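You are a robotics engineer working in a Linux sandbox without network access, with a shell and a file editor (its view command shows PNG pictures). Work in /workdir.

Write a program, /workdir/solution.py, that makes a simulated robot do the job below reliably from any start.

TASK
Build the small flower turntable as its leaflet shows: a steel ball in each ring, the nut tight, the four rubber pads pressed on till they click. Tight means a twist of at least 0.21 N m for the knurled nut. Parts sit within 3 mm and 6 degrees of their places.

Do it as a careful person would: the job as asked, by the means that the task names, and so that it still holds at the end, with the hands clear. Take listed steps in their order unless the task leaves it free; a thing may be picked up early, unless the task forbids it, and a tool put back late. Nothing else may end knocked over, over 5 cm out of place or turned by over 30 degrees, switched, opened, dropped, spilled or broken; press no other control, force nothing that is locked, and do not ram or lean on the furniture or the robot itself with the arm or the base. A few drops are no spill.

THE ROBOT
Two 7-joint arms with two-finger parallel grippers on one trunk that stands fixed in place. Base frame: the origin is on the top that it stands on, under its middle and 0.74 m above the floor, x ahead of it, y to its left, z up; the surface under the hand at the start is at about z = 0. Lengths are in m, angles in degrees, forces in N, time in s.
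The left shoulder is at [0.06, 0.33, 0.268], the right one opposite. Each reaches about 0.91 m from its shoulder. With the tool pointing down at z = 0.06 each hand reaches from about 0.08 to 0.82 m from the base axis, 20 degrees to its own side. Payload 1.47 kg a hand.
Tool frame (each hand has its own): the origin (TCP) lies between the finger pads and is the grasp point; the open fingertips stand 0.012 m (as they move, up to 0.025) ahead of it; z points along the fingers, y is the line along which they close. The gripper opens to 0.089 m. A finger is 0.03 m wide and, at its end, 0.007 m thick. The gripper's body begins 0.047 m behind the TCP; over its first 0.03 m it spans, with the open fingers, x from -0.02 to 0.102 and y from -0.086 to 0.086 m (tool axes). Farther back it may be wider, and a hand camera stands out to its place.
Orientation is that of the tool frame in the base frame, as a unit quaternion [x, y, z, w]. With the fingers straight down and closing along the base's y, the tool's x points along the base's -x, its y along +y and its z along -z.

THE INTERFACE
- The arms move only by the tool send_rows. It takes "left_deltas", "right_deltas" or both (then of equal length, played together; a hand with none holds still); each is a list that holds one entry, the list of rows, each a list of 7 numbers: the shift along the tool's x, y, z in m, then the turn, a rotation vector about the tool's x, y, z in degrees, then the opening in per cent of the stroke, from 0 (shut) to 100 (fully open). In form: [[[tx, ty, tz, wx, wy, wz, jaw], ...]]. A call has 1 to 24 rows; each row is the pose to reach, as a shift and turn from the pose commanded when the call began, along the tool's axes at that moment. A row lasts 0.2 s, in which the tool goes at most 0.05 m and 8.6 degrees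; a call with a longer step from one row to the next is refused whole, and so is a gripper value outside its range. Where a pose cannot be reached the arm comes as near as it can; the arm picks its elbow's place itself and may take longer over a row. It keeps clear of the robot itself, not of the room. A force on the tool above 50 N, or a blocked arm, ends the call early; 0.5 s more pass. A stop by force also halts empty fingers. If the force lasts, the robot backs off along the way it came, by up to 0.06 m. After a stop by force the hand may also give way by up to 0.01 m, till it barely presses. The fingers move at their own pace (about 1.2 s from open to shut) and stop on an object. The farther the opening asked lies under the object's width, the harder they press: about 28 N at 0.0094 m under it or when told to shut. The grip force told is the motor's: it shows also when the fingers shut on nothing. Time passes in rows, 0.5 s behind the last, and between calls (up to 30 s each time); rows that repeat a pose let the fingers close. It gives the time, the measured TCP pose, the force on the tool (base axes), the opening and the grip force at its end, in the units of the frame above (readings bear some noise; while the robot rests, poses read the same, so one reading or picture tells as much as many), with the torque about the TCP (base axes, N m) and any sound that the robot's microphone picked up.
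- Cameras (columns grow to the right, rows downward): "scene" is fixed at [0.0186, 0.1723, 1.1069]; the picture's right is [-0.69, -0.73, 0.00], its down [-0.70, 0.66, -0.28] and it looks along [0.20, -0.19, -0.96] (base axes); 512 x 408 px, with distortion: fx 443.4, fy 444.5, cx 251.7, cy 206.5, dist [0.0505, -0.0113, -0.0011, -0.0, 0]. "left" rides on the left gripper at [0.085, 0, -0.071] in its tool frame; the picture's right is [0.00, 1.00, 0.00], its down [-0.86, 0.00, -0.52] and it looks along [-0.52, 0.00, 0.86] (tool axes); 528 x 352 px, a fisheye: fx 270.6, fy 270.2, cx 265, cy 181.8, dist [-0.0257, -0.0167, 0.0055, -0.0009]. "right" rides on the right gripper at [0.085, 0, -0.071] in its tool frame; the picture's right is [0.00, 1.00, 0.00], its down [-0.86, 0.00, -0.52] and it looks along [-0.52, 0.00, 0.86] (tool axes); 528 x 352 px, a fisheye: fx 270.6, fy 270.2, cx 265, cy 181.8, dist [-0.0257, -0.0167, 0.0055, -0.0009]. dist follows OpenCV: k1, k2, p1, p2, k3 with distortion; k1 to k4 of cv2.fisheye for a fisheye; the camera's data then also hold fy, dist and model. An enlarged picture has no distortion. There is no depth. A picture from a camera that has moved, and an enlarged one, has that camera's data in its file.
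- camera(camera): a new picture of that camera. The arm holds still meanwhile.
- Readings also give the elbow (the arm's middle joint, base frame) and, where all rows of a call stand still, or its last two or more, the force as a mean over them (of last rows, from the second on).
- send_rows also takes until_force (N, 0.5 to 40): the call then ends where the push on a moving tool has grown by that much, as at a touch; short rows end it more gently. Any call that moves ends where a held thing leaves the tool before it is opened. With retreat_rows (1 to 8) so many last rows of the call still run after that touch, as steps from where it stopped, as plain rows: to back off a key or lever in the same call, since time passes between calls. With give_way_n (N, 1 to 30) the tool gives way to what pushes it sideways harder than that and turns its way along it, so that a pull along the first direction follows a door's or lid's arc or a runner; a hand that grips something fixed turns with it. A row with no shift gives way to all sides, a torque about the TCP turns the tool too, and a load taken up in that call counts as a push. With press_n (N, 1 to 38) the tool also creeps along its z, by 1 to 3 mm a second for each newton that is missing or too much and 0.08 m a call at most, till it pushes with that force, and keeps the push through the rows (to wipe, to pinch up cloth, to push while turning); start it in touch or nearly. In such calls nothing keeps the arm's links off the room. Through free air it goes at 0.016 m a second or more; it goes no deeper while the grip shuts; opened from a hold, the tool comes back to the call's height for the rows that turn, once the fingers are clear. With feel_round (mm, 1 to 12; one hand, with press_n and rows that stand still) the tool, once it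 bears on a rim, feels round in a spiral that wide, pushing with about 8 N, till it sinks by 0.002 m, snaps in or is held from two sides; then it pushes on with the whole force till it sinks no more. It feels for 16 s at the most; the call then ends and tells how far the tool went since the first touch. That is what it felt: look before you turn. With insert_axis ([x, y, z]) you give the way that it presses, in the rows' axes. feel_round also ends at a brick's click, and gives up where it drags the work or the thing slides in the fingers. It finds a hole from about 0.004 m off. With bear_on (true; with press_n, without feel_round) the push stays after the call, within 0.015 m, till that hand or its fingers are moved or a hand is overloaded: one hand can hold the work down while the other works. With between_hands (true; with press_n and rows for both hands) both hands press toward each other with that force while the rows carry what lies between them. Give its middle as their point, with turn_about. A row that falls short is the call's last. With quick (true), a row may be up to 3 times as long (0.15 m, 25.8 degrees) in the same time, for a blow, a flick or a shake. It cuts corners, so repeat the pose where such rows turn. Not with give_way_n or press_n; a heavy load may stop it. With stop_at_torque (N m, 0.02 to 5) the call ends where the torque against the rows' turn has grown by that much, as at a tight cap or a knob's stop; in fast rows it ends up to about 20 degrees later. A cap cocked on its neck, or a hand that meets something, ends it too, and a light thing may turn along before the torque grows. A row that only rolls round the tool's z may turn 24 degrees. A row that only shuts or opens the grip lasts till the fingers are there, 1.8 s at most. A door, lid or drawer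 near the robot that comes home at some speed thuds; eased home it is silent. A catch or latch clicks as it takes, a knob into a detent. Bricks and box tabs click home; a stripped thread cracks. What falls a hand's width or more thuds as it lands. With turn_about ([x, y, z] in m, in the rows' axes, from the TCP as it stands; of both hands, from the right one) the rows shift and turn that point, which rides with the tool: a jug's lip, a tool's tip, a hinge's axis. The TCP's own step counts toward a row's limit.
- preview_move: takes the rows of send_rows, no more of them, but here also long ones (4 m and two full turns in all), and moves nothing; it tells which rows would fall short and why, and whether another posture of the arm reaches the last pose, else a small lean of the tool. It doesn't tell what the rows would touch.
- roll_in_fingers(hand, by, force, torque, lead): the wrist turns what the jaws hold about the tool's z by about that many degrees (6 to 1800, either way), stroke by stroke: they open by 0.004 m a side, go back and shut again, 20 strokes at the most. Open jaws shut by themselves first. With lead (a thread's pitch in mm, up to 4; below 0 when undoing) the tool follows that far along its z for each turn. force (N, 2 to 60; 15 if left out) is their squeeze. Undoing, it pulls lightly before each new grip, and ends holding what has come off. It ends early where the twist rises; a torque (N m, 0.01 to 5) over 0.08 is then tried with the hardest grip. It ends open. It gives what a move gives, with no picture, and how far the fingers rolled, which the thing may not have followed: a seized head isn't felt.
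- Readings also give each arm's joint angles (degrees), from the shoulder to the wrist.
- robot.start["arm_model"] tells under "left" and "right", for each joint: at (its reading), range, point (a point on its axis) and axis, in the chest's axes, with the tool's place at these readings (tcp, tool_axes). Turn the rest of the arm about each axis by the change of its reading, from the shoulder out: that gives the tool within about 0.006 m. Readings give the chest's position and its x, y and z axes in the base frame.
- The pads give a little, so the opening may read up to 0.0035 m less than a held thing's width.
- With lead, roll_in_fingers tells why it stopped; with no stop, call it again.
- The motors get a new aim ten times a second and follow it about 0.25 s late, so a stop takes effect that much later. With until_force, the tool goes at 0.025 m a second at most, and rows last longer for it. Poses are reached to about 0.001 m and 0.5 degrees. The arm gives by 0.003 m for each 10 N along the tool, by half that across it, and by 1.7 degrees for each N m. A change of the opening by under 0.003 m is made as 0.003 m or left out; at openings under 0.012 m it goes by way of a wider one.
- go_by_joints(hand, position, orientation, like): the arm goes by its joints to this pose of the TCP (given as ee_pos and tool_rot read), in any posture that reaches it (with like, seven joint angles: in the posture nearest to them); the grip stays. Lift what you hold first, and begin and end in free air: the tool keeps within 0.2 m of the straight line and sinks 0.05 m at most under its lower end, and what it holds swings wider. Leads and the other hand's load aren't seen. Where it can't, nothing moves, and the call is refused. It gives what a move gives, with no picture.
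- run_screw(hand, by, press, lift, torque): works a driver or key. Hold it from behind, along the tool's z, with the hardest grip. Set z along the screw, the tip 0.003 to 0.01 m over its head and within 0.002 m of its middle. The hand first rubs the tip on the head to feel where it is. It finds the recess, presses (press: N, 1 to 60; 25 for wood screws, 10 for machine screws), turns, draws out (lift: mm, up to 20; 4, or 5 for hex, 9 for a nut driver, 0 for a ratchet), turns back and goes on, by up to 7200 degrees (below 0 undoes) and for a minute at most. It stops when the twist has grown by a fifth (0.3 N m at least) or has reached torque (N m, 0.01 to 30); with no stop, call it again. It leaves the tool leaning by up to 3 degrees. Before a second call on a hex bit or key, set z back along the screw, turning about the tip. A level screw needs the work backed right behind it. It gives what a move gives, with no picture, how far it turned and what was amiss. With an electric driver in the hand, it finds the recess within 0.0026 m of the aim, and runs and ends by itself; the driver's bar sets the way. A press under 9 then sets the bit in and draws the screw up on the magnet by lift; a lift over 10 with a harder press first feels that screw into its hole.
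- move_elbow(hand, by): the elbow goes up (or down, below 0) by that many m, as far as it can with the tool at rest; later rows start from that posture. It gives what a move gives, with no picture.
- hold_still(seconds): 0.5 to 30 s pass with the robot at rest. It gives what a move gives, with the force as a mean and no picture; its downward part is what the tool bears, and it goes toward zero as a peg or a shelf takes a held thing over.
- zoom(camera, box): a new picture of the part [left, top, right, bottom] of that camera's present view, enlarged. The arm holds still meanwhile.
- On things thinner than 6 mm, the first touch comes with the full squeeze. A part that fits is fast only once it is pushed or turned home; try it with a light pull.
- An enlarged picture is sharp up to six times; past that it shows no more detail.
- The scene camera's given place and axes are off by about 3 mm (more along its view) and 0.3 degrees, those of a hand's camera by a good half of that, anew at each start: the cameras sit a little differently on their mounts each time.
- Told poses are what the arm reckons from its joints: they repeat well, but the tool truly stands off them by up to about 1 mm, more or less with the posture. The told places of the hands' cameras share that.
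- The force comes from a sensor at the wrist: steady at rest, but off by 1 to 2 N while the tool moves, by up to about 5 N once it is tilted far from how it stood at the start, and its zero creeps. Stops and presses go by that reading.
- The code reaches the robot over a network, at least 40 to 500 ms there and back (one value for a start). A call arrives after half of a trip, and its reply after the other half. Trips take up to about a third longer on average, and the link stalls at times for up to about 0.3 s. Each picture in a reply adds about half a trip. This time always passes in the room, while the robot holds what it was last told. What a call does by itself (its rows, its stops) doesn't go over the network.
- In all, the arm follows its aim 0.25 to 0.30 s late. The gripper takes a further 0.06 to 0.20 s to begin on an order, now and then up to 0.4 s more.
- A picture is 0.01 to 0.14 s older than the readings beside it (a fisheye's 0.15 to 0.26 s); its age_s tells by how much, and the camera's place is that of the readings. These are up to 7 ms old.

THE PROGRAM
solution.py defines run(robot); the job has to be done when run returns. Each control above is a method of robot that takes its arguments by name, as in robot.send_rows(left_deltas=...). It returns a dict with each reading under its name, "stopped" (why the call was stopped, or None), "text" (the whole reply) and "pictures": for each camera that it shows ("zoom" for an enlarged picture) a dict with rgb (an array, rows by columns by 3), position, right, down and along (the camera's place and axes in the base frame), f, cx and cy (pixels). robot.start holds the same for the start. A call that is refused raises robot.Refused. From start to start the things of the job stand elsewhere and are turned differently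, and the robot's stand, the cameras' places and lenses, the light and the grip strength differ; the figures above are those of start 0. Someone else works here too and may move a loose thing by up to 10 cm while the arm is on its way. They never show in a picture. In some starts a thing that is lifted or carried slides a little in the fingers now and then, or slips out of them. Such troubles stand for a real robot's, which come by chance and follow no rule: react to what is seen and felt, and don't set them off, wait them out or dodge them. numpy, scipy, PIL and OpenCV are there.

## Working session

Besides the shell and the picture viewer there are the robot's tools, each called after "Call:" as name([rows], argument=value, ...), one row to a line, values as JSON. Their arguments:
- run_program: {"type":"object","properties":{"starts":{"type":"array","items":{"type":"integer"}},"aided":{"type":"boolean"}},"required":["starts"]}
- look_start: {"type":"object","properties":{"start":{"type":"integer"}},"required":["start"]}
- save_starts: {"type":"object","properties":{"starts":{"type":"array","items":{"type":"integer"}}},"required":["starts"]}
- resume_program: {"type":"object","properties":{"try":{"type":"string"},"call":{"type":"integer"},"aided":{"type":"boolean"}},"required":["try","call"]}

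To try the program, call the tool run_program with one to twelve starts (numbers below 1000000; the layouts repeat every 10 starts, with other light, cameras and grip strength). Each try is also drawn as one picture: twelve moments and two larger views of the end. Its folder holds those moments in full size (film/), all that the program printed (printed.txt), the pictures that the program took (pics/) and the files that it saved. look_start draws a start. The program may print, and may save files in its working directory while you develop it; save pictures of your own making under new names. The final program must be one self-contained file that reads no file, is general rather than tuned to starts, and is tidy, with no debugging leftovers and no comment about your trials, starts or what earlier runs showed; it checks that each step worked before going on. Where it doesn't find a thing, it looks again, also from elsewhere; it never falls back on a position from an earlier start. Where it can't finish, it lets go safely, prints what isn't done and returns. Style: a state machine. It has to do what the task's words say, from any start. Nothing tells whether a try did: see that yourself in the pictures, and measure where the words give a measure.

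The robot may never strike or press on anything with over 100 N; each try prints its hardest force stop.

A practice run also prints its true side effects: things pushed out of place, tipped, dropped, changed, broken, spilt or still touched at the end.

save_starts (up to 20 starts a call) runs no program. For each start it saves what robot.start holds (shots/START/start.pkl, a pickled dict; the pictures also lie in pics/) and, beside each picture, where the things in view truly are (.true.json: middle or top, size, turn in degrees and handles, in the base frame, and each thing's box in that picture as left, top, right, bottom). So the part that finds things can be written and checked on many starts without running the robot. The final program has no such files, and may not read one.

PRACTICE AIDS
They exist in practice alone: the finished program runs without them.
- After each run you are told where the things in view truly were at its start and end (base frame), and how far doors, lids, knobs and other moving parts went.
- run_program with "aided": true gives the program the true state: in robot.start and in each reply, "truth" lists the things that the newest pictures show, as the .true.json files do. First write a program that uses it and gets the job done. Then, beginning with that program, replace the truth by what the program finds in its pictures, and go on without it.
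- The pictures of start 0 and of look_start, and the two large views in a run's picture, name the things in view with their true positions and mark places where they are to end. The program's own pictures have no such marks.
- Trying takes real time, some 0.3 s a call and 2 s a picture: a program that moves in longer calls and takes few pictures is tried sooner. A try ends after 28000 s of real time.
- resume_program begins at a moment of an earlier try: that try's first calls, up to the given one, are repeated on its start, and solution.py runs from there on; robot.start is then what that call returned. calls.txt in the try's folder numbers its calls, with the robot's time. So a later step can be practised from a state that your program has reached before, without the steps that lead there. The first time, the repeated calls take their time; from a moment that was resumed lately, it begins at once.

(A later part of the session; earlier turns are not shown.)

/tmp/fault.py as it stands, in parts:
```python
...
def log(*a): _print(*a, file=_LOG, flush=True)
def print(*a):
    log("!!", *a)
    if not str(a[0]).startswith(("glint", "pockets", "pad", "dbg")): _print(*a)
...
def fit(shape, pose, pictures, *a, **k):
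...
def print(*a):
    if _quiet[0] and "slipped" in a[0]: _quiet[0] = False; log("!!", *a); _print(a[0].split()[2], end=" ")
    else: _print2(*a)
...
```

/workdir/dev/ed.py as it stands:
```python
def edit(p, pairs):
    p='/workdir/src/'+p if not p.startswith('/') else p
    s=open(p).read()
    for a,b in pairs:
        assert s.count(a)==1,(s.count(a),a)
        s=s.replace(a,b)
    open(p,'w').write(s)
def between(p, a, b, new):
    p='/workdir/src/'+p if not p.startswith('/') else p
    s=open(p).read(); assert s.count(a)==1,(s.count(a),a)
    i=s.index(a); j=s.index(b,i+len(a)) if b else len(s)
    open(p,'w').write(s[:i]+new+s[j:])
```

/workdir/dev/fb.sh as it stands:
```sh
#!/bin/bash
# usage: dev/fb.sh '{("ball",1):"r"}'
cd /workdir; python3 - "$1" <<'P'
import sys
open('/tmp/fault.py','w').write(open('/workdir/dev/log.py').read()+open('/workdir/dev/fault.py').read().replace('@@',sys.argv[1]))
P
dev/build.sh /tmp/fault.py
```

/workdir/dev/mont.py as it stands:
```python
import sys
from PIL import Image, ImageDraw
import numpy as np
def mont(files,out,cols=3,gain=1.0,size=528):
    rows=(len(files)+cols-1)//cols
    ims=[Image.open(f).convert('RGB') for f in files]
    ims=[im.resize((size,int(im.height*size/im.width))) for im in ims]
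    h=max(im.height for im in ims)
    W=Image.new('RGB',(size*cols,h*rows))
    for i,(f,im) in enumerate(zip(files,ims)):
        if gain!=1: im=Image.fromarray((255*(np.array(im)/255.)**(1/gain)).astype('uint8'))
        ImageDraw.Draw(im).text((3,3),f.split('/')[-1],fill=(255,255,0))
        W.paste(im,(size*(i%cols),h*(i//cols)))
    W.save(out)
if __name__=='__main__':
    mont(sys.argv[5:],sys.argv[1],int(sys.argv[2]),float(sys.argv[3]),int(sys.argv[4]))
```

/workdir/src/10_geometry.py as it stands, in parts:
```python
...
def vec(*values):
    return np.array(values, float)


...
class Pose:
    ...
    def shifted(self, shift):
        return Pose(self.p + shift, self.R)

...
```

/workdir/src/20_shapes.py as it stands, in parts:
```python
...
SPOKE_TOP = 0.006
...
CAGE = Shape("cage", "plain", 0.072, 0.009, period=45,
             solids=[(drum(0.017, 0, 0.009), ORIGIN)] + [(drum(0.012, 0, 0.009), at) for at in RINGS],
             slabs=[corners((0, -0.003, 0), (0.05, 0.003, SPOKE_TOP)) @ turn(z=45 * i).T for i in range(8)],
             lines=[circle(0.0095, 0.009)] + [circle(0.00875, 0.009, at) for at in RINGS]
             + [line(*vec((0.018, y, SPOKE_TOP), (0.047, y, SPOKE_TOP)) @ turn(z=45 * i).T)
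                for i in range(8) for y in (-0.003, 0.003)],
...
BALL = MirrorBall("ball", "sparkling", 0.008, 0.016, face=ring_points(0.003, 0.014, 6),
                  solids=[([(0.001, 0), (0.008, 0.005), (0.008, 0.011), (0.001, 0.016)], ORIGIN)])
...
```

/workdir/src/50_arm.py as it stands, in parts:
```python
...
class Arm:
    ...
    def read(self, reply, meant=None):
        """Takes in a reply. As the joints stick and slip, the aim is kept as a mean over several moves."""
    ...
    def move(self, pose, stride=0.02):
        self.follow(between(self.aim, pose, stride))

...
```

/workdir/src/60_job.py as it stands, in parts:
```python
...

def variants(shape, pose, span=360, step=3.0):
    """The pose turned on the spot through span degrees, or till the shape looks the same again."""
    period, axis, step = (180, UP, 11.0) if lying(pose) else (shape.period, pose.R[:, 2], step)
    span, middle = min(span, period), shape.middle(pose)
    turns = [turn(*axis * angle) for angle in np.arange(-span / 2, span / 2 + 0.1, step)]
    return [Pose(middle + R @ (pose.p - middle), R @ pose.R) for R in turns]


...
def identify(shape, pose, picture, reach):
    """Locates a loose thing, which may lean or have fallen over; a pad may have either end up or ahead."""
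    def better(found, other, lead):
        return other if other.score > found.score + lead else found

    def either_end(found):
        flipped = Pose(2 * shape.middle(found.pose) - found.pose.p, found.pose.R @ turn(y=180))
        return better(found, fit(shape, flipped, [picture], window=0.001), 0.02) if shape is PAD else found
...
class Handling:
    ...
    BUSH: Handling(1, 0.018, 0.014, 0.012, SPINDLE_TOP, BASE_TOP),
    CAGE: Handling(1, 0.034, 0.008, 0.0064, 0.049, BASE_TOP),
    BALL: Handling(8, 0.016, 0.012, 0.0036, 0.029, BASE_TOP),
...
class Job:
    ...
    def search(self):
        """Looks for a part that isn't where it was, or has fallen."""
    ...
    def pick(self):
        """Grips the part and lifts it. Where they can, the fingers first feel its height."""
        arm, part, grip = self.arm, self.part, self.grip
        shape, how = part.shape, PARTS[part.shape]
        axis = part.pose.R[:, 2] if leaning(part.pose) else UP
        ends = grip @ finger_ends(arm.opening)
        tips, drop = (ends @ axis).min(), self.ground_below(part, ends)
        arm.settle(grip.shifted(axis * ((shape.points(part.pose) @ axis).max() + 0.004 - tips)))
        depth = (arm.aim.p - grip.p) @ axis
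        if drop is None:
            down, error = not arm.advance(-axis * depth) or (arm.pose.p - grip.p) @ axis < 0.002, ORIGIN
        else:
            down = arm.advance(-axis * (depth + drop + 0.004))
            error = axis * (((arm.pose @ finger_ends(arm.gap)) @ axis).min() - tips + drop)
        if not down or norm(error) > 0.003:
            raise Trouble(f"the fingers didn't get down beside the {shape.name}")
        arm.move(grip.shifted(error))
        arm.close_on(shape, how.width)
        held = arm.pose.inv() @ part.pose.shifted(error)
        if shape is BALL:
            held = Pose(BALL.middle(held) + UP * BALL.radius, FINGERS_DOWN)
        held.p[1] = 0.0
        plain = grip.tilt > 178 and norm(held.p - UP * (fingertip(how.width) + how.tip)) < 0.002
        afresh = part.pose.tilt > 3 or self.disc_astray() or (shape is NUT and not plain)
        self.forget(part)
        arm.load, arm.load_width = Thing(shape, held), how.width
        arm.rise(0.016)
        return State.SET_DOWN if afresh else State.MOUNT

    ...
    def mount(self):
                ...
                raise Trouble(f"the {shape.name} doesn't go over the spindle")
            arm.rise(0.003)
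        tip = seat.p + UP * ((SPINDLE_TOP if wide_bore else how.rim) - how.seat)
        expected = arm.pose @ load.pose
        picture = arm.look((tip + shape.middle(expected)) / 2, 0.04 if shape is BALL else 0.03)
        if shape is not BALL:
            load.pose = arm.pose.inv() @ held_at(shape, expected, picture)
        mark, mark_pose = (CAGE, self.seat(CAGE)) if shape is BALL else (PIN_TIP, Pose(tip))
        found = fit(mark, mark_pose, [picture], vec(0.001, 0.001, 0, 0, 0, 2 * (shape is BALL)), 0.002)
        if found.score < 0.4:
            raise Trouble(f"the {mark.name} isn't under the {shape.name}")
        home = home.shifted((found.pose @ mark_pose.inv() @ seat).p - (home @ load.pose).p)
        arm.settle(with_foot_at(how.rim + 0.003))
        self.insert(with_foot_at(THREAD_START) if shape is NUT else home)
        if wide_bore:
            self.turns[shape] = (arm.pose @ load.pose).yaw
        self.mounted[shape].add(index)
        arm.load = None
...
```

Call:
run_program(starts=[30,31,34,35])

```text
start 30: the program ran to its end; ended at 824 s after 485 calls; force stops 0; side effects: none; picture: runs/036_start30/film.png
truly, at the start (base frame, m): green spindle base middle [0.258, 0.118, 0.035], turned -81.0 degrees; brass bush middle [0.428, 0.004, 0.015], turned -106.0 degrees; ball cage middle [0.259, -0.103, 0.005], turned -79.0 degrees; steel ball middle [0.149, -0.256, 0.019], turned -95.0 degrees; steel ball middle [0.191, -0.26, 0.019], turned -95.0 degrees; steel ball middle [0.233, -0.263, 0.019], turned -95.0 degrees; steel ball middle [0.275, -0.267, 0.019], turned -95.0 degrees; steel ball middle [0.146, -0.298, 0.019], turned -95.0 degrees; steel ball middle [0.188, -0.302, 0.019], turned -95.0 degrees; steel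 ball middle [0.229, -0.305, 0.019], turned -95.0 degrees; steel ball middle [0.271, -0.309, 0.019], turned -95.0 degrees; plywood disc middle [0.265, 0.382, 0.012], turned -100.0 degrees; thick washer middle [0.422, -0.065, 0.004], turned -100.0 degrees; knurled nut middle [0.429, -0.149, 0.006], turned -58.0 degrees; rubber pad middle [0.402, 0.201, 0.013], turned -77.0 degrees; rubber pad middle [0.446, 0.329, 0.013], turned -95.0 degrees
truly, at the end (base frame, m): green spindle base middle [0.258, 0.118, 0.035], turned -81.0 degrees; brass bush middle [0.258, 0.118, 0.035], turned -53.0 degrees; ball cage middle [0.258, 0.117, 0.025], turned -55.0 degrees; plywood disc middle [0.259, 0.118, 0.047], turned 171.0 degrees; thick washer middle [0.422, -0.065, 0.004], turned -100.0 degrees; knurled nut middle [0.429, -0.149, 0.006], turned -58.0 degrees; rubber pad middle [0.402, 0.201, 0.013], turned -77.0 degrees; rubber pad middle [0.446, 0.329, 0.013], turned -95.0 degrees; rubber pad middle [0.54, 0.339, 0.013], turned -101.0 degrees; rubber pad middle [0.505, 0.437, 0.013], turned -67.0 degrees; potted bay middle [0.294, -0.497, 0.253], turned 0.0 degrees; bay pot middle [0.3, -0.509, 0.138], turned 0.0 degrees
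cage cage cage disc disc disc disc STOP: reached
The turntable is built.

start 31: the program ran to its end; ended at 887 s after 515 calls; force stops 0; side effects: none; picture: runs/036_start31/film.png
truly, at the start (base frame, m): green spindle base middle [0.243, 0.013, 0.035], turned -86.0 degrees; brass bush middle [0.4, -0.14, 0.015], turned -107.0 degrees; ball cage middle [0.204, -0.203, 0.005], turned -87.0 degrees; steel ball middle [0.243, -0.326, 0.019], turned -118.0 degrees; steel ball middle [0.281, -0.346, 0.019], turned -118.0 degrees; steel ball middle [0.318, -0.365, 0.019], turned -118.0 degrees; steel ball middle [0.355, -0.384, 0.019], turned -118.0 degrees; steel ball middle [0.224, -0.363, 0.019], turned -118.0 degrees; steel ball middle [0.261, -0.383, 0.019], turned -118.0 degrees; steel ball middle [0.298, -0.402, 0.019], turned -118.0 degrees; steel ball middle [0.336, -0.422, 0.019], turned -118.0 degrees; plywood disc middle [0.23, 0.264, 0.012], turned -93.0 degrees; thick washer middle [0.329, -0.164, 0.004], turned -106.0 degrees; knurled nut middle [0.437, -0.228, 0.006], turned -65.0 degrees; rubber pad middle [0.385, 0.173, 0.013], turned -68.0 degrees; rubber pad middle [0.402, 0.236, 0.013], turned -91.0 degrees
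truly, at the end (base frame, m): green spindle base middle [0.243, 0.013, 0.035], turned -86.0 degrees; brass bush middle [0.243, 0.013, 0.035], turned -82.0 degrees; ball cage middle [0.243, 0.012, 0.025], turned -64.0 degrees; plywood disc middle [0.243, 0.013, 0.047], turned -154.0 degrees; thick washer middle [0.329, -0.164, 0.004], turned -106.0 degrees; knurled nut middle [0.437, -0.228, 0.006], turned -65.0 degrees; rubber pad middle [0.385, 0.173, 0.013], turned -68.0 degrees; rubber pad middle [0.402, 0.236, 0.013], turned -91.0 degrees; rubber pad middle [0.362, 0.309, 0.013], turned -81.0 degrees; rubber pad middle [0.406, 0.346, 0.013], turned -101.0 degrees; potted bay middle [0.294, -0.597, 0.253], turned 0.0 degrees
cage cage cage disc disc disc disc STOP: reached
The turntable is built.

start 34: the program ran to its end; ended at 940 s after 517 calls; force stops 0; side effects: none; picture: runs/036_start34/film.png
truly, at the start (base frame, m): green spindle base middle [0.372, -0.048, 0.035], turned -85.0 degrees; brass bush middle [0.415, -0.186, 0.015], turned -83.0 degrees; ball cage middle [0.31, -0.25, 0.005], turned -90.0 degrees; steel ball middle [0.184, -0.368, 0.019], turned -93.0 degrees; steel ball middle [0.226, -0.37, 0.019], turned -93.0 degrees; steel ball middle [0.268, -0.372, 0.019], turned -93.0 degrees; steel ball middle [0.31, -0.374, 0.019], turned -93.0 degrees; steel ball middle [0.182, -0.41, 0.019], turned -93.0 degrees; steel ball middle [0.224, -0.412, 0.019], turned -93.0 degrees; steel ball middle [0.266, -0.414, 0.019], turned -93.0 degrees; steel ball middle [0.308, -0.416, 0.019], turned -93.0 degrees; plywood disc middle [0.268, 0.209, 0.012], turned -85.0 degrees; thick washer middle [0.445, -0.231,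 0.004], turned -74.0 degrees; knurled nut middle [0.45, -0.287, 0.006], turned -112.0 degrees; rubber pad middle [0.423, 0.135, 0.013], turned -79.0 degrees; rubber pad middle [0.415, 0.199, 0.013], turned -103.0 degrees
truly, at the end (base frame, m): green spindle base middle [0.372, -0.049, 0.035], turned -85.0 degrees; brass bush middle [0.372, -0.049, 0.035], turned -54.0 degrees; ball cage middle [0.372, -0.05, 0.025], turned -56.0 degrees; plywood disc middle [0.372, -0.049, 0.047], turned -146.0 degrees; thick washer middle [0.445, -0.231, 0.004], turned -74.0 degrees; knurled nut middle [0.45, -0.287, 0.006], turned -112.0 degrees; rubber pad middle [0.423, 0.135, 0.013], turned -79.0 degrees; rubber pad middle [0.415, 0.199, 0.013], turned -103.0 degrees; rubber pad middle [0.468, 0.118, 0.013], turned -91.0 degrees; rubber pad middle [0.446, 0.268, 0.013], turned -57.0 degrees; potted bay middle [0.344, -0.647, 0.253], turned 0.0 degrees
cage PICK: the fingers didn't close on the cage.
cage cage MOUNT: the cage isn't under the ball.
disc disc disc disc MOUNT: the disc slipped out of the fingers.
STOP: reached
The turntable is built.

start 35: the program ran to its end; ended at 745 s after 455 calls; force stops 0; side effects: none; picture: runs/036_start35/film.png
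truly, at the start (base frame, m): green spindle base middle [0.367, -0.041, 0.035], turned -81.0 degrees; brass bush middle [0.458, -0.18, 0.015], turned -90.0 degrees; ball cage middle [0.237, -0.248, 0.005], turned -84.0 degrees; steel ball middle [0.315, -0.386, 0.019], turned -90.0 degrees; steel ball middle [0.357, -0.386, 0.019], turned -90.0 degrees; steel ball middle [0.399, -0.385, 0.019], turned -90.0 degrees; steel ball middle [0.441, -0.385, 0.019], turned -90.0 degrees; steel ball middle [0.315, -0.428, 0.019], turned -90.0 degrees; steel ball middle [0.357, -0.428, 0.019], turned -90.0 degrees; steel ball middle [0.399, -0.427, 0.019], turned -90.0 degrees; steel ball middle [0.441, -0.427, 0.019], turned -90.0 degrees; plywood disc middle [0.314, 0.212, 0.012], turned -83.0 degrees; thick washer middle [0.381, -0.292, 0.004], turned -98.0 degrees; knurled nut middle [0.501, -0.287, 0.006], turned -99.0 degrees; rubber pad middle [0.459, 0.106, 0.013], turned -95.0 degrees; rubber pad middle [0.457, 0.177, 0.013], turned -77.0 degrees
truly, at the end (base frame, m): green spindle base middle [0.367, -0.041, 0.035], turned -81.0 degrees; brass bush middle [0.367, -0.041, 0.035], turned -5.0 degrees; ball cage middle [0.368, -0.042, 0.025], turned -50.0 degrees; plywood disc middle [0.368, -0.041, 0.047], turned -95.0 degrees; thick washer middle [0.381, -0.292, 0.004], turned -98.0 degrees; knurled nut middle [0.501, -0.287, 0.006], turned -99.0 degrees; rubber pad middle [0.459, 0.106, 0.013], turned -95.0 degrees; rubber pad middle [0.457, 0.177, 0.013], turned -77.0 degrees; rubber pad middle [0.466, 0.239, 0.013], turned -85.0 degrees; rubber pad middle [0.483, 0.321, 0.013], turned -107.0 degrees; potted bay middle [0.344, -0.647, 0.253], turned 0.0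 degrees
cage cage cage disc disc disc disc STOP: reached
The turntable is built.
```

```bash
cd /workdir; L=runs/036_start34/log.txt; grep -B8 "didn't close" $L | sed -E 's/ sw=.*out=\S+//' | cut -c1-150; echo; grep -B9 -A22 "isn't under" $L | sed -E 's/ sw=.*out=\S+//' | cut -c1-130 | grep -v glint; n=$(grep -B2 "isn't under" $L | grep -o "fit#[0-9]*" | tail -1 | cut -d'#' -f2); m=$(grep -B12 "didn't close" $L | grep -o "fit#[0-9]*" | tail -1 | cut -d'#' -f2); python3 dev/mont.py /tmp/m.png 2 1.1 400 runs/036_start34/f$(printf %03d $n)_*.jpg runs/036_start34/f$(printf %03d $m)_*.jpg
```

```text
   220.9 r send_ n=11  p=[ 299.6 -220.3   90. ] gap=42.5 F=[-0.2, 0.7, -0.2]  
    fit#37 cage score 0.89 at [ 299.38 -218.53    0.7 ] moved [-0.62 -0.53  0.7 ] yaw -32.9 tilt 0.0
== pick cage t=220.9
   223.1 r send_ n=4  p=[ 299.8 -218.7   35.9] gap=42.5 F=[-0.3, 0.3, -0.1]  
   224.1 r send_ n=1  p=[ 299.9 -218.7   36.2] gap=42.5 F=[-0.4, 0.6, -0.2]  
   225.9 r send_ n=6 {'until_force': 3.0} p=[ 300.5 -218.6   30.4] gap=42.5 F=[-0.2, 0.1, 0.6] stopped in row 5 (right hand): TOUCH; the commanded pos
   226.9 r send_ n=1  p=[ 298.4 -218.5   31.7] gap=42.5 F=[0.1, 0.9, -0.1]  
   228.9 r send_ n=1  p=[ 300.5 -217.5   34.5] gap=23.5 F=[0.0, 0.6, 0.2] stopped in row 1 (right hand): the held thing left the tool; the commanded p
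!! PICK: the fingers didn't close on the cage.

   565.2 r send_ n=3  p=[ 306.3 -415.9   55.4] gap=27.9 F=[0.4, 0.5, 0.1]  
   568.1 r send_ n=11 {'until_force': 3.0} p=[ 306.9 -416.4   39.3] gap=27.9 F=[0.5, -0.4, 0.8] stopped in row 11 (right hand): TO
   569.1 r send_ n=1  p=[ 305.3 -415.6   40.4] gap=28.6 F=[0.5, 0.2, 0.4]  
   570.7 r send_ n=1  p=[ 305.5 -415.7   40.5] gap=16.0 F=[0.8, 0.0, 0.7]  
   571.9 r send_ n=2  p=[ 305.3 -415.5   56.4] gap=16.0 F=[0.8, 0.0, -0.4]  
== mount ball t=571.9
   577.3 r send_ n=22  p=[422.  -17.7  70.7] gap=16.0 F=[0.3, -0.4, -0.3]  
   578.3 r send_ n=1  p=[421.4 -17.2  72. ] gap=16.0 F=[0.0, 0.2, 0.0]  
    fit#95 cage score 0.37 at [370.93 -49.37  21.22] moved [0.03 0.77 0.  ] yaw -12.6 tilt 0.0
!! MOUNT: the cage isn't under the ball.
== recover ball t=578.3
   580.5 r send_ n=4  p=[421.3 -17.8 113.1] gap=16.0 F=[0.2, -0.4, -0.4]  
== set_down ball t=580.5
   583.5 r send_ n=10  p=[ 439.9 -180.2   48.6] gap=16.0 F=[0.4, 0.1, 0.0]  
   586.9 r send_ n=15 {'until_force': 3.0} p=[ 440.1 -180.    29.2] gap=16.0 F=[0.4, 0.6, 1.0] stopped in row 13 (right hand): TOU
   588.3 r send_ n=1  p=[ 440.1 -180.    29.1] gap=28.6 F=[0.4, 0.3, 0.3]  
   590.0 r send_ n=5  p=[ 440.1 -179.8   79.3] gap=28.6 F=[0.8, -0.2, 0.3]  
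== inspect ball t=590.0
   592.9 r send_ n=10  p=[370.5 -50.4 161.7] gap=28.6 F=[0.4, 0.1, -0.1]  
    fit#96 base score 0.85 at [371.54 -50.15   1.08] moved [ 0.64 -0.01 -0.14] yaw 0.0 tilt 0.0
    fit#97 cage score 0.84 at [372.92 -49.38  21.01] moved [-0.62  0.77 -0.21] yaw -12.2 tilt 0.0
    fit#98 ball score 0.72 at [432.52 -61.8   21.56] moved [0.23 0.3  0.34] yaw 0.0 tilt 0.0
    fit#99 ball score 0.70 at [384.59   9.59  21.08] moved [ 0.4  -0.31 -0.14] yaw 0.0 tilt 0.0
    fit#100 ball score 0.78 at [385.65   7.98  21.08] moved [ 0.06  0.88 -0.14] yaw 0.0 tilt 0.0
    fit#101 ball score 0.70 at [340.28  -0.25  21.44] moved [-0.14  0.18  0.21] yaw 0.0 tilt 0.0
```

View /tmp/m.png

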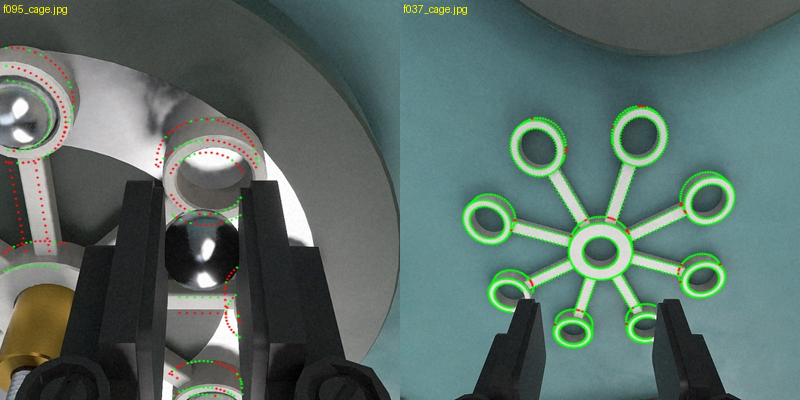

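```bash
cd /workdir; cat > /tmp/t14.py <<'E'
import glob,re
ok=[];bad=[]
for f in sorted(glob.glob('/workdir/runs/0[23]*/log.txt')):
    L=open(f).read().splitlines()
    for i,l in enumerate(L):
        if l.startswith('== pick cage'):
            seq=[]
            for m in L[i+1:i+40]:
                if m.startswith(('== inspect','== recover')): break
                seq.append(m)
            t=[k for k,m in enumerate(seq) if 'until_force' in m]
            if not t or 'TOUCH' not in seq[t[0]]: continue
            z=lambda m: float(re.search(r'p=\[\s*\S+\s+\S+\s+(\S+?)\s*\]',m).group(1))
            d=round(z(seq[t[0]+1])-z(seq[t[0]]),1)
            if any('FAULT' in m for m in seq): continue
            (bad if any('slipped' in m or "didn't close" in m for m in seq) else ok).append(d)
print(sorted(ok)); print(sorted(bad))
E
python3 /tmp/t14.py; cat > /tmp/t15.py <<'E'
exec(open('/workdir/dev/v.py').read())
import re
mv=[]
for f in sorted(glob.glob('/workdir/runs/0[23]*/log.txt')):
    L=open(f).read().splitlines(); row=[]
    for i,l in enumerate(L):
        if l.startswith('== mount ball'):
            for m in L[i+1:i+8]:
                if 'fit#' in m and 'cage' in m: row.append(float(re.search(r'score (\S+)',m).group(1))); break
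    if row: mv.append((min(row),f[14:25]))
print(sorted(mv)[:8])
E
python3 /tmp/t15.py; grep -E "mount \[|== mount ball" -A3 runs/036_start34/log.txt | grep -E "mount \[|cage score" | cut -c1-150
```

```text
[(0.37, '036_start34'), (0.5, '035_start35'), (0.66, '020_start28'), (0.66, '028_start34'), (0.67, '024_start31'), (0.67, '032_start25'), (0.67, '032_start31'), (0.68, '020_start23')]
    fit#5 base score 0.94 at [371.12 -48.87   1.26] moved [0.22 1.59 0.  ] yaw 0.0 tilt 0.0 mount [0.92 1.16 1.74] [ 0.14 -0.01  0.03]
    fit#10 base score 0.95 at [371.55 -49.42   1.22] moved [ 0.29 -0.75  0.  ] yaw 0.0 tilt 0.0 mount [-0.1   1.09 -0.25] [ 0.02 -0.04 -0.03]
    fit#75 cage score 0.82 at [373.48 -49.64  21.22] moved [2.09 0.19 0.  ] yaw -12.5 tilt 0.0
    fit#83 cage score 0.94 at [373.71 -49.32  21.22] moved [1.98 0.7  0.  ] yaw -12.2 tilt 0.0
    fit#95 cage score 0.37 at [370.93 -49.37  21.22] moved [0.03 0.77 0.  ] yaw -12.6 tilt 0.0
    fit#109 cage score 0.74 at [373.18 -48.84  21.22] moved [1.64 1.31 0.  ] yaw -12.2 tilt 0.0Traceback (most recent call last):
  File "/tmp/t14.py", line 14, in <module>
    d=round(z(seq[t[0]+1])-z(seq[t[0]]),1)
            ~^^^^^^^^^^^^^
  File "/tmp/t14.py", line 13, in <lambda>
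    z=lambda m: float(re.search(r'p=\[\s*\S+\s+\S+\s+(\S+?)\s*\]',m).group(1))
                      ^^^^^^^^^^^^^^^^^^^^^^^^^^^^^^^^^^^^^^^^^^^^^^^^^^^^
AttributeError: 'NoneType' object has no attribute 'group'
```

```bash
cd /workdir; sed -i "s/            d=round/            if 'p=' not in seq[t[0]+1]: continue\n            d=round/" /tmp/t14.py; python3 /tmp/t14.py
```

```text
[0.6, 0.6, 0.7, 0.8, 0.8, 0.8, 0.8, 0.8, 0.8, 0.8, 0.8, 0.8, 0.9, 0.9, 0.9, 0.9, 0.9, 0.9, 0.9, 0.9, 0.9, 0.9, 0.9, 0.9, 0.9, 1.0, 1.0, 1.0, 1.0, 1.0, 1.1, 1.1, 1.1, 1.1, 1.1, 1.1, 1.1, 1.1, 1.1, 1.1, 1.2, 1.2, 1.2, 1.2, 1.3, 1.4, 1.4, 1.4]
[0.7, 0.7, 0.8, 0.8, 1.0, 1.0, 1.1, 1.3, 1.3]
```

```bash
cd /workdir; cat > /tmp/e.py <<'E'
exec(open('/workdir/dev/ed.py').read())
edit('60_job.py',[
("""        arm.move(grip.shifted(error))
""","""        if shape is not CAGE:       # its hub is so low that the fingertips stay down on the spokes
            arm.move(grip.shifted(error))
"""),
("Handling(1, 0.034, 0.008, 0.0064,","Handling(1, 0.034, 0.008, SPOKE_TOP,"),
("""        found = fit(mark, mark_pose, [picture], vec(0.001, 0.001, 0, 0, 0, 2 * (shape is BALL)), 0.002)
""","""        freedom = vec(0.001, 0.001, 0, 0, 0, 2 * (shape is BALL))
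        found = fit(mark, mark_pose, [picture], freedom, 0.002)
        if found.score < 0.7:
            found = better(found, fit(mark, mark_pose, [picture], 2 * freedom, 0.004), 0.1)
"""),
("""    def better(found, other, lead):
        return other if other.score > found.score + lead else found

""",""),
("""def variants(shape""","""def better(found, other, lead):
    return other if other.score > found.score + lead else found


def variants(shape"""),
])
E
python3 /tmp/e.py; dev/fb.sh '{"bush":(4,0.2),"washer":(3,0.4),"nut":(3,0.4),"stop":"nut"}'
```

```text
1880 solution.py
```

Call:
run_program(starts=[20,22,23,26,28])

```text
start 20: the program crashed; ended at 670 s after 376 calls; force stops 0; side effects: none; picture: runs/037_start20/film.png
truly, at the start (base frame, m): green spindle base middle [0.258, 0.118, 0.035], turned -81.0 degrees; brass bush middle [0.428, 0.004, 0.015], turned -106.0 degrees; ball cage middle [0.259, -0.103, 0.005], turned -79.0 degrees; steel ball middle [0.149, -0.256, 0.019], turned -95.0 degrees; steel ball middle [0.191, -0.26, 0.019], turned -95.0 degrees; steel ball middle [0.233, -0.263, 0.019], turned -95.0 degrees; steel ball middle [0.275, -0.267, 0.019], turned -95.0 degrees; steel ball middle [0.146, -0.298, 0.019], turned -95.0 degrees; steel ball middle [0.188, -0.302, 0.019], turned -95.0 degrees; steel ball middle [0.229, -0.305, 0.019], turned -95.0 degrees; steel ball middle [0.271, -0.309, 0.019], turned -95.0 degrees; plywood disc middle [0.265, 0.382, 0.012], turned -100.0 degrees; thick washer middle [0.422, -0.065, 0.004], turned -100.0 degrees; knurled nut middle [0.429, -0.149, 0.006], turned -58.0 degrees; rubber pad middle [0.402, 0.201, 0.013], turned -77.0 degrees; rubber pad middle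 [0.446, 0.329, 0.013], turned -95.0 degrees
truly, at the end (base frame, m): green spindle base middle [0.258, 0.119, 0.035], turned -81.0 degrees; brass bush middle [0.258, 0.119, 0.035], turned 121.0 degrees; ball cage middle [0.258, 0.119, 0.025], turned -59.0 degrees; plywood disc middle [0.258, 0.118, 0.047], turned -149.0 degrees; thick washer middle [0.268, 0.088, 0.029], turned 118.0 degrees; knurled nut middle [0.429, -0.149, 0.006], turned -58.0 degrees; rubber pad middle [0.402, 0.201, 0.013], turned -77.0 degrees; rubber pad middle [0.446, 0.329, 0.013], turned -95.0 degrees; rubber pad middle [0.54, 0.339, 0.013], turned -101.0 degrees; rubber pad middle [0.505, 0.437, 0.013], turned -67.0 degrees; potted bay middle [0.294, -0.497, 0.253], turned 0.0 degrees; turntable leaflet middle [0.565, 0.022, 0.133], turned -89.0 degrees; bay pot middle [0.3, -0.508, 0.138], turned 0.0 degrees
bush bush bush bush washer Traceback (most recent call last):
  File "<frozen runpy>", line 203, in _run_module_as_main
  File "<frozen runpy>", line 88, in _run_code
  File "solution.py", line 1790, in run
    Job(robot).run()
    ~~~~~~~~~~~~~~^^
  File "solution.py", line 1778, in run
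    state = getattr(self, state.name.lower())()
  File "solution.py", line 1825, in g
    out = f(self)
  File "solution.py", line 1448, in search
    self.add(shape, self.sweep(shape, self.last_seen.pop(shape, self.centre), levels))
                    ~~~~~~~~~~^^^^^^^^^^^^^^^^^^^^^^^^^^^^^^^^^^^^^^^^^^^^^^^^^^^^^^^
  File "solution.py", line 1238, in sweep
    if pose := self.pick_out(shape, spot, levels):
               ~~~~~~~~~~~~~^^^^^^^^^^^^^^^^^^^^^
  File "solution.py", line 1271, in pick_out
    doubtful += [found] * (found.score > sure - 0.15)
                ~~~~~~~~^~~~~~~~~~~~~~~~~~~~~~~~~~~~~
TypeError: can't multiply sequence by non-int of type 'numpy.bool'

start 22: the program crashed; ended at 717 s after 416 calls; force stops 0; side effects: none; picture: runs/037_start22/film.png
truly, at the start (base frame, m): green spindle base middle [0.311, -0.052, 0.035], turned -88.0 degrees; brass bush middle [0.478, -0.138, 0.015], turned -96.0 degrees; ball cage middle [0.3, -0.25, 0.005], turned -86.0 degrees; steel ball middle [0.295, -0.376, 0.019], turned -130.0 degrees; steel ball middle [0.327, -0.402, 0.019], turned -130.0 degrees; steel ball middle [0.36, -0.429, 0.019], turned -130.0 degrees; steel ball middle [0.392, -0.456, 0.019], turned -130.0 degrees; steel ball middle [0.268, -0.408, 0.019], turned -130.0 degrees; steel ball middle [0.3, -0.435, 0.019], turned -130.0 degrees; steel ball middle [0.333, -0.462, 0.019], turned -130.0 degrees; steel ball middle [0.365, -0.488, 0.019], turned -130.0 degrees; plywood disc middle [0.301, 0.227, 0.012], turned -104.0 degrees; thick washer middle [0.478, -0.179, 0.004], turned -91.0 degrees; knurled nut middle [0.482, -0.303, 0.006], turned -106.0 degrees; rubber pad middle [0.464, 0.024, 0.013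], turned -112.0 degrees; rubber pad middle [0.48, 0.189, 0.013], turned -91.0 degrees
truly, at the end (base frame, m): green spindle base middle [0.311, -0.052, 0.035], turned -88.0 degrees; brass bush middle [0.311, -0.052, 0.035], turned -43.0 degrees; ball cage middle [0.312, -0.051, 0.025], turned -61.0 degrees; plywood disc middle [0.311, -0.051, 0.047], turned -151.0 degrees; thick washer middle [0.399, -0.121, 0.004], turned -174.0 degrees; knurled nut middle [0.482, -0.303, 0.006], turned -106.0 degrees; rubber pad middle [0.464, 0.024, 0.013], turned -112.0 degrees; rubber pad middle [0.48, 0.189, 0.013], turned -91.0 degrees; rubber pad middle [0.536, 0.151, 0.013], turned -118.0 degrees; rubber pad middle [0.511, 0.253, 0.013], turned -78.0 degrees; turntable leaflet middle [0.622, -0.098, 0.133], turned -88.0 degrees
bush bush SET_DOWN: the bush slipped out of the fingers.
bush bush washer Traceback (most recent call last):
  File "<frozen runpy>", line 203, in _run_module_as_main
  File "<frozen runpy>", line 88, in _run_code
  File "solution.py", line 1790, in run
    Job(robot).run()
    ~~~~~~~~~~~~~~^^
  File "solution.py", line 1778, in run
    state = getattr(self, state.name.lower())()
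  File "solution.py", line 1825, in g
    out = f(self)
  File "solution.py", line 1448, in search
    self.add(shape, self.sweep(shape, self.last_seen.pop(shape, self.centre), levels))
                    ~~~~~~~~~~^^^^^^^^^^^^^^^^^^^^^^^^^^^^^^^^^^^^^^^^^^^^^^^^^^^^^^^
  File "solution.py", line 1238, in sweep
    if pose := self.pick_out(shape, spot, levels):
               ~~~~~~~~~~~~~^^^^^^^^^^^^^^^^^^^^^
  File "solution.py", line 1271, in pick_out
    doubtful += [found] * (found.score > sure - 0.15)
                ~~~~~~~~^~~~~~~~~~~~~~~~~~~~~~~~~~~~~
TypeError: can't multiply sequence by non-int of type 'numpy.bool'

start 23: the program crashed; ended at 744 s after 391 calls; force stops 1, the hardest at 50 N; side effects: none; picture: runs/037_start23/film.png
truly, at the start (base frame, m): green spindle base middle [0.244, 0.066, 0.035], turned -98.0 degrees; brass bush middle [0.389, -0.062, 0.015], turned -69.0 degrees; ball cage middle [0.159, -0.139, 0.005], turned -82.0 degrees; steel ball middle [0.209, -0.354, 0.019], turned -61.0 degrees; steel ball middle [0.245, -0.334, 0.019], turned -61.0 degrees; steel ball middle [0.282, -0.313, 0.019], turned -61.0 degrees; steel ball middle [0.319, -0.293, 0.019], turned -61.0 degrees; steel ball middle [0.229, -0.391, 0.019], turned -61.0 degrees; steel ball middle [0.266, -0.371, 0.019], turned -61.0 degrees; steel ball middle [0.302, -0.35, 0.019], turned -61.0 degrees; steel ball middle [0.339, -0.33, 0.019], turned -61.0 degrees; plywood disc middle [0.234, 0.31, 0.012], turned -85.0 degrees; thick washer middle [0.329, -0.2, 0.004], turned -79.0 degrees; knurled nut middle [0.383, -0.193, 0.006], turned -65.0 degrees; rubber pad middle [0.454, 0.203, 0.013], turned -66.0 degrees; rubber pad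 middle [0.379, 0.225, 0.013], turned -126.0 degrees
truly, at the end (base frame, m): green spindle base middle [0.244, 0.066, 0.035], turned -98.0 degrees; brass bush middle [0.244, 0.066, 0.035], turned -70.0 degrees; ball cage middle [0.245, 0.067, 0.025], turned -74.0 degrees; plywood disc middle [0.244, 0.067, 0.047], turned -119.0 degrees; thick washer middle [0.258, 0.022, 0.052], turned -35.0 degrees; knurled nut middle [0.383, -0.193, 0.006], turned -65.0 degrees; rubber pad middle [0.454, 0.203, 0.013], turned -66.0 degrees; rubber pad middle [0.379, 0.225, 0.013], turned -126.0 degrees; rubber pad middle [0.524, 0.254, 0.013], turned -120.0 degrees; rubber pad middle [0.4, 0.284, 0.013], turned -61.0 degrees; turntable leaflet middle [0.548, -0.082, 0.133], turned -83.0 degrees
bush bush bush bush washer washer Traceback (most recent call last):
  File "<frozen runpy>", line 203, in _run_module_as_main
  File "<frozen runpy>", line 88, in _run_code
  File "solution.py", line 1790, in run
    Job(robot).run()
    ~~~~~~~~~~~~~~^^
  File "solution.py", line 1778, in run
    state = getattr(self, state.name.lower())()
  File "solution.py", line 1825, in g
    out = f(self)
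  File "solution.py", line 1448, in search
    self.add(shape, self.sweep(shape, self.last_seen.pop(shape, self.centre), levels))
                    ~~~~~~~~~~^^^^^^^^^^^^^^^^^^^^^^^^^^^^^^^^^^^^^^^^^^^^^^^^^^^^^^^
  File "solution.py", line 1238, in sweep
    if pose := self.pick_out(shape, spot, levels):
               ~~~~~~~~~~~~~^^^^^^^^^^^^^^^^^^^^^
  File "solution.py", line 1271, in pick_out
    doubtful += [found] * (found.score > sure - 0.15)
                ~~~~~~~~^~~~~~~~~~~~~~~~~~~~~~~~~~~~~
TypeError: can't multiply sequence by non-int of type 'numpy.bool'

start 26: the program ran to its end; ended at 1290 s after 582 calls; force stops 0; side effects: none; picture: runs/037_start26/film.png
truly, at the start (base frame, m): green spindle base middle [0.289, -0.042, 0.035], turned -91.0 degrees; brass bush middle [0.431, -0.156, 0.015], turned -82.0 degrees; ball cage middle [0.289, -0.255, 0.005], turned -87.0 degrees; steel ball middle [0.259, -0.452, 0.019], turned -56.0 degrees; steel ball middle [0.294, -0.429, 0.019], turned -56.0 degrees; steel ball middle [0.329, -0.406, 0.019], turned -56.0 degrees; steel ball middle [0.364, -0.383, 0.019], turned -56.0 degrees; steel ball middle [0.282, -0.487, 0.019], turned -56.0 degrees; steel ball middle [0.317, -0.464, 0.019], turned -56.0 degrees; steel ball middle [0.352, -0.441, 0.019], turned -56.0 degrees; steel ball middle [0.387, -0.418, 0.019], turned -56.0 degrees; plywood disc middle [0.275, 0.192, 0.012], turned -73.0 degrees; thick washer middle [0.417, -0.215, 0.004], turned -75.0 degrees; knurled nut middle [0.462, -0.284, 0.006], turned -75.0 degrees; rubber pad middle [0.459, 0.096, 0.013], turned -51.0 degrees; rubber pad middle [0.521, 0.179, 0.013], turned -65.0 degrees
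truly, at the end (base frame, m): green spindle base middle [0.288, -0.044, 0.035], turned -90.0 degrees; ball cage middle [0.289, -0.043, 0.025], turned -56.0 degrees; plywood disc middle [0.288, -0.043, 0.047], turned -98.0 degrees; thick washer middle [0.289, -0.043, 0.053], turned -42.0 degrees; knurled nut middle [0.288, -0.044, 0.063], turned -138.0 degrees; rubber pad middle [0.459, 0.096, 0.013], turned -51.0 degrees; rubber pad middle [0.521, 0.179, 0.013], turned -65.0 degrees; rubber pad middle [0.438, 0.183, 0.013], turned -120.0 degrees; rubber pad middle [0.466, 0.323, 0.013], turned -98.0 degrees; potted bay middle [0.344, -0.647, 0.253], turned 0.0 degrees
bush bush bush bush washer washer washer nut nut nut STOP: reached
The turntable is built.

start 28: the program crashed; ended at 154 s after 76 calls; force stops 0; side effects: none; picture: runs/037_start28/film.png
truly, at the start (base frame, m): green spindle base middle [0.24, 0.13, 0.035], turned -93.0 degrees; brass bush middle [0.428, -0.002, 0.015], turned -87.0 degrees; ball cage middle [0.228, -0.09, 0.005], turned -86.0 degrees; steel ball middle [0.254, -0.252, 0.019], turned -74.0 degrees; steel ball middle [0.294, -0.24, 0.019], turned -74.0 degrees; steel ball middle [0.334, -0.229, 0.019], turned -74.0 degrees; steel ball middle [0.374, -0.217, 0.019], turned -74.0 degrees; steel ball middle [0.265, -0.293, 0.019], turned -74.0 degrees; steel ball middle [0.306, -0.281, 0.019], turned -74.0 degrees; steel ball middle [0.346, -0.269, 0.019], turned -74.0 degrees; steel ball middle [0.386, -0.257, 0.019], turned -74.0 degrees; plywood disc middle [0.28, 0.356, 0.012], turned -93.0 degrees; thick washer middle [0.347, -0.052, 0.004], turned -115.0 degrees; knurled nut middle [0.41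, -0.131, 0.006], turned -94.0 degrees; rubber pad middle [0.389, 0.207, 0.013], turned -98.0 degrees; rubber pad middle [0.428, 0.328, 0.013], turned -76.0 degrees
truly, at the end (base frame, m): green spindle base middle [0.24, 0.13, 0.035], turned -93.0 degrees; brass bush middle [0.382, 0.031, 0.008], turned 86.0 degrees; ball cage middle [0.228, -0.09, 0.005], turned -86.0 degrees; steel ball middle [0.254, -0.252, 0.019], turned -74.0 degrees; steel ball middle [0.294, -0.24, 0.019], turned -74.0 degrees; steel ball middle [0.334, -0.229, 0.019], turned -74.0 degrees; steel ball middle [0.374, -0.217, 0.019], turned -74.0 degrees; steel ball middle [0.265, -0.293, 0.019], turned -74.0 degrees; steel ball middle [0.306, -0.281, 0.019], turned -74.0 degrees; steel ball middle [0.346, -0.269, 0.019], turned -74.0 degrees; steel ball middle [0.386, -0.257, 0.019], turned -74.0 degrees; plywood disc middle [0.28, 0.356, 0.012], turned -93.0 degrees; thick washer middle [0.347, -0.052, 0.004], turned -115.0 degrees; knurled nut middle [0.41, -0.131, 0.006], turned -94.0 degrees; rubber pad middle [0.389, 0.207, 0.013], turned -98.0 degrees; rubber pad middle [0.428, 0.328, 0.013], turned -76.0 degrees
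bush Traceback (most recent call last):
  File "<frozen runpy>", line 203, in _run_module_as_main
  File "<frozen runpy>", line 88, in _run_code
  File "solution.py", line 1790, in run
    Job(robot).run()
    ~~~~~~~~~~~~~~^^
  File "solution.py", line 1778, in run
    state = getattr(self, state.name.lower())()
  File "solution.py", line 1825, in g
    out = f(self)
  File "solution.py", line 1448, in search
    self.add(shape, self.sweep(shape, self.last_seen.pop(shape, self.centre), levels))
                    ~~~~~~~~~~^^^^^^^^^^^^^^^^^^^^^^^^^^^^^^^^^^^^^^^^^^^^^^^^^^^^^^^
  File "solution.py", line 1238, in sweep
    if pose := self.pick_out(shape, spot, levels):
               ~~~~~~~~~~~~~^^^^^^^^^^^^^^^^^^^^^
  File "solution.py", line 1271, in pick_out
    doubtful += [found] * (found.score > sure - 0.15)
                ~~~~~~~~^~~~~~~~~~~~~~~~~~~~~~~~~~~~~
TypeError: can't multiply sequence by non-int of type 'numpy.bool'
```

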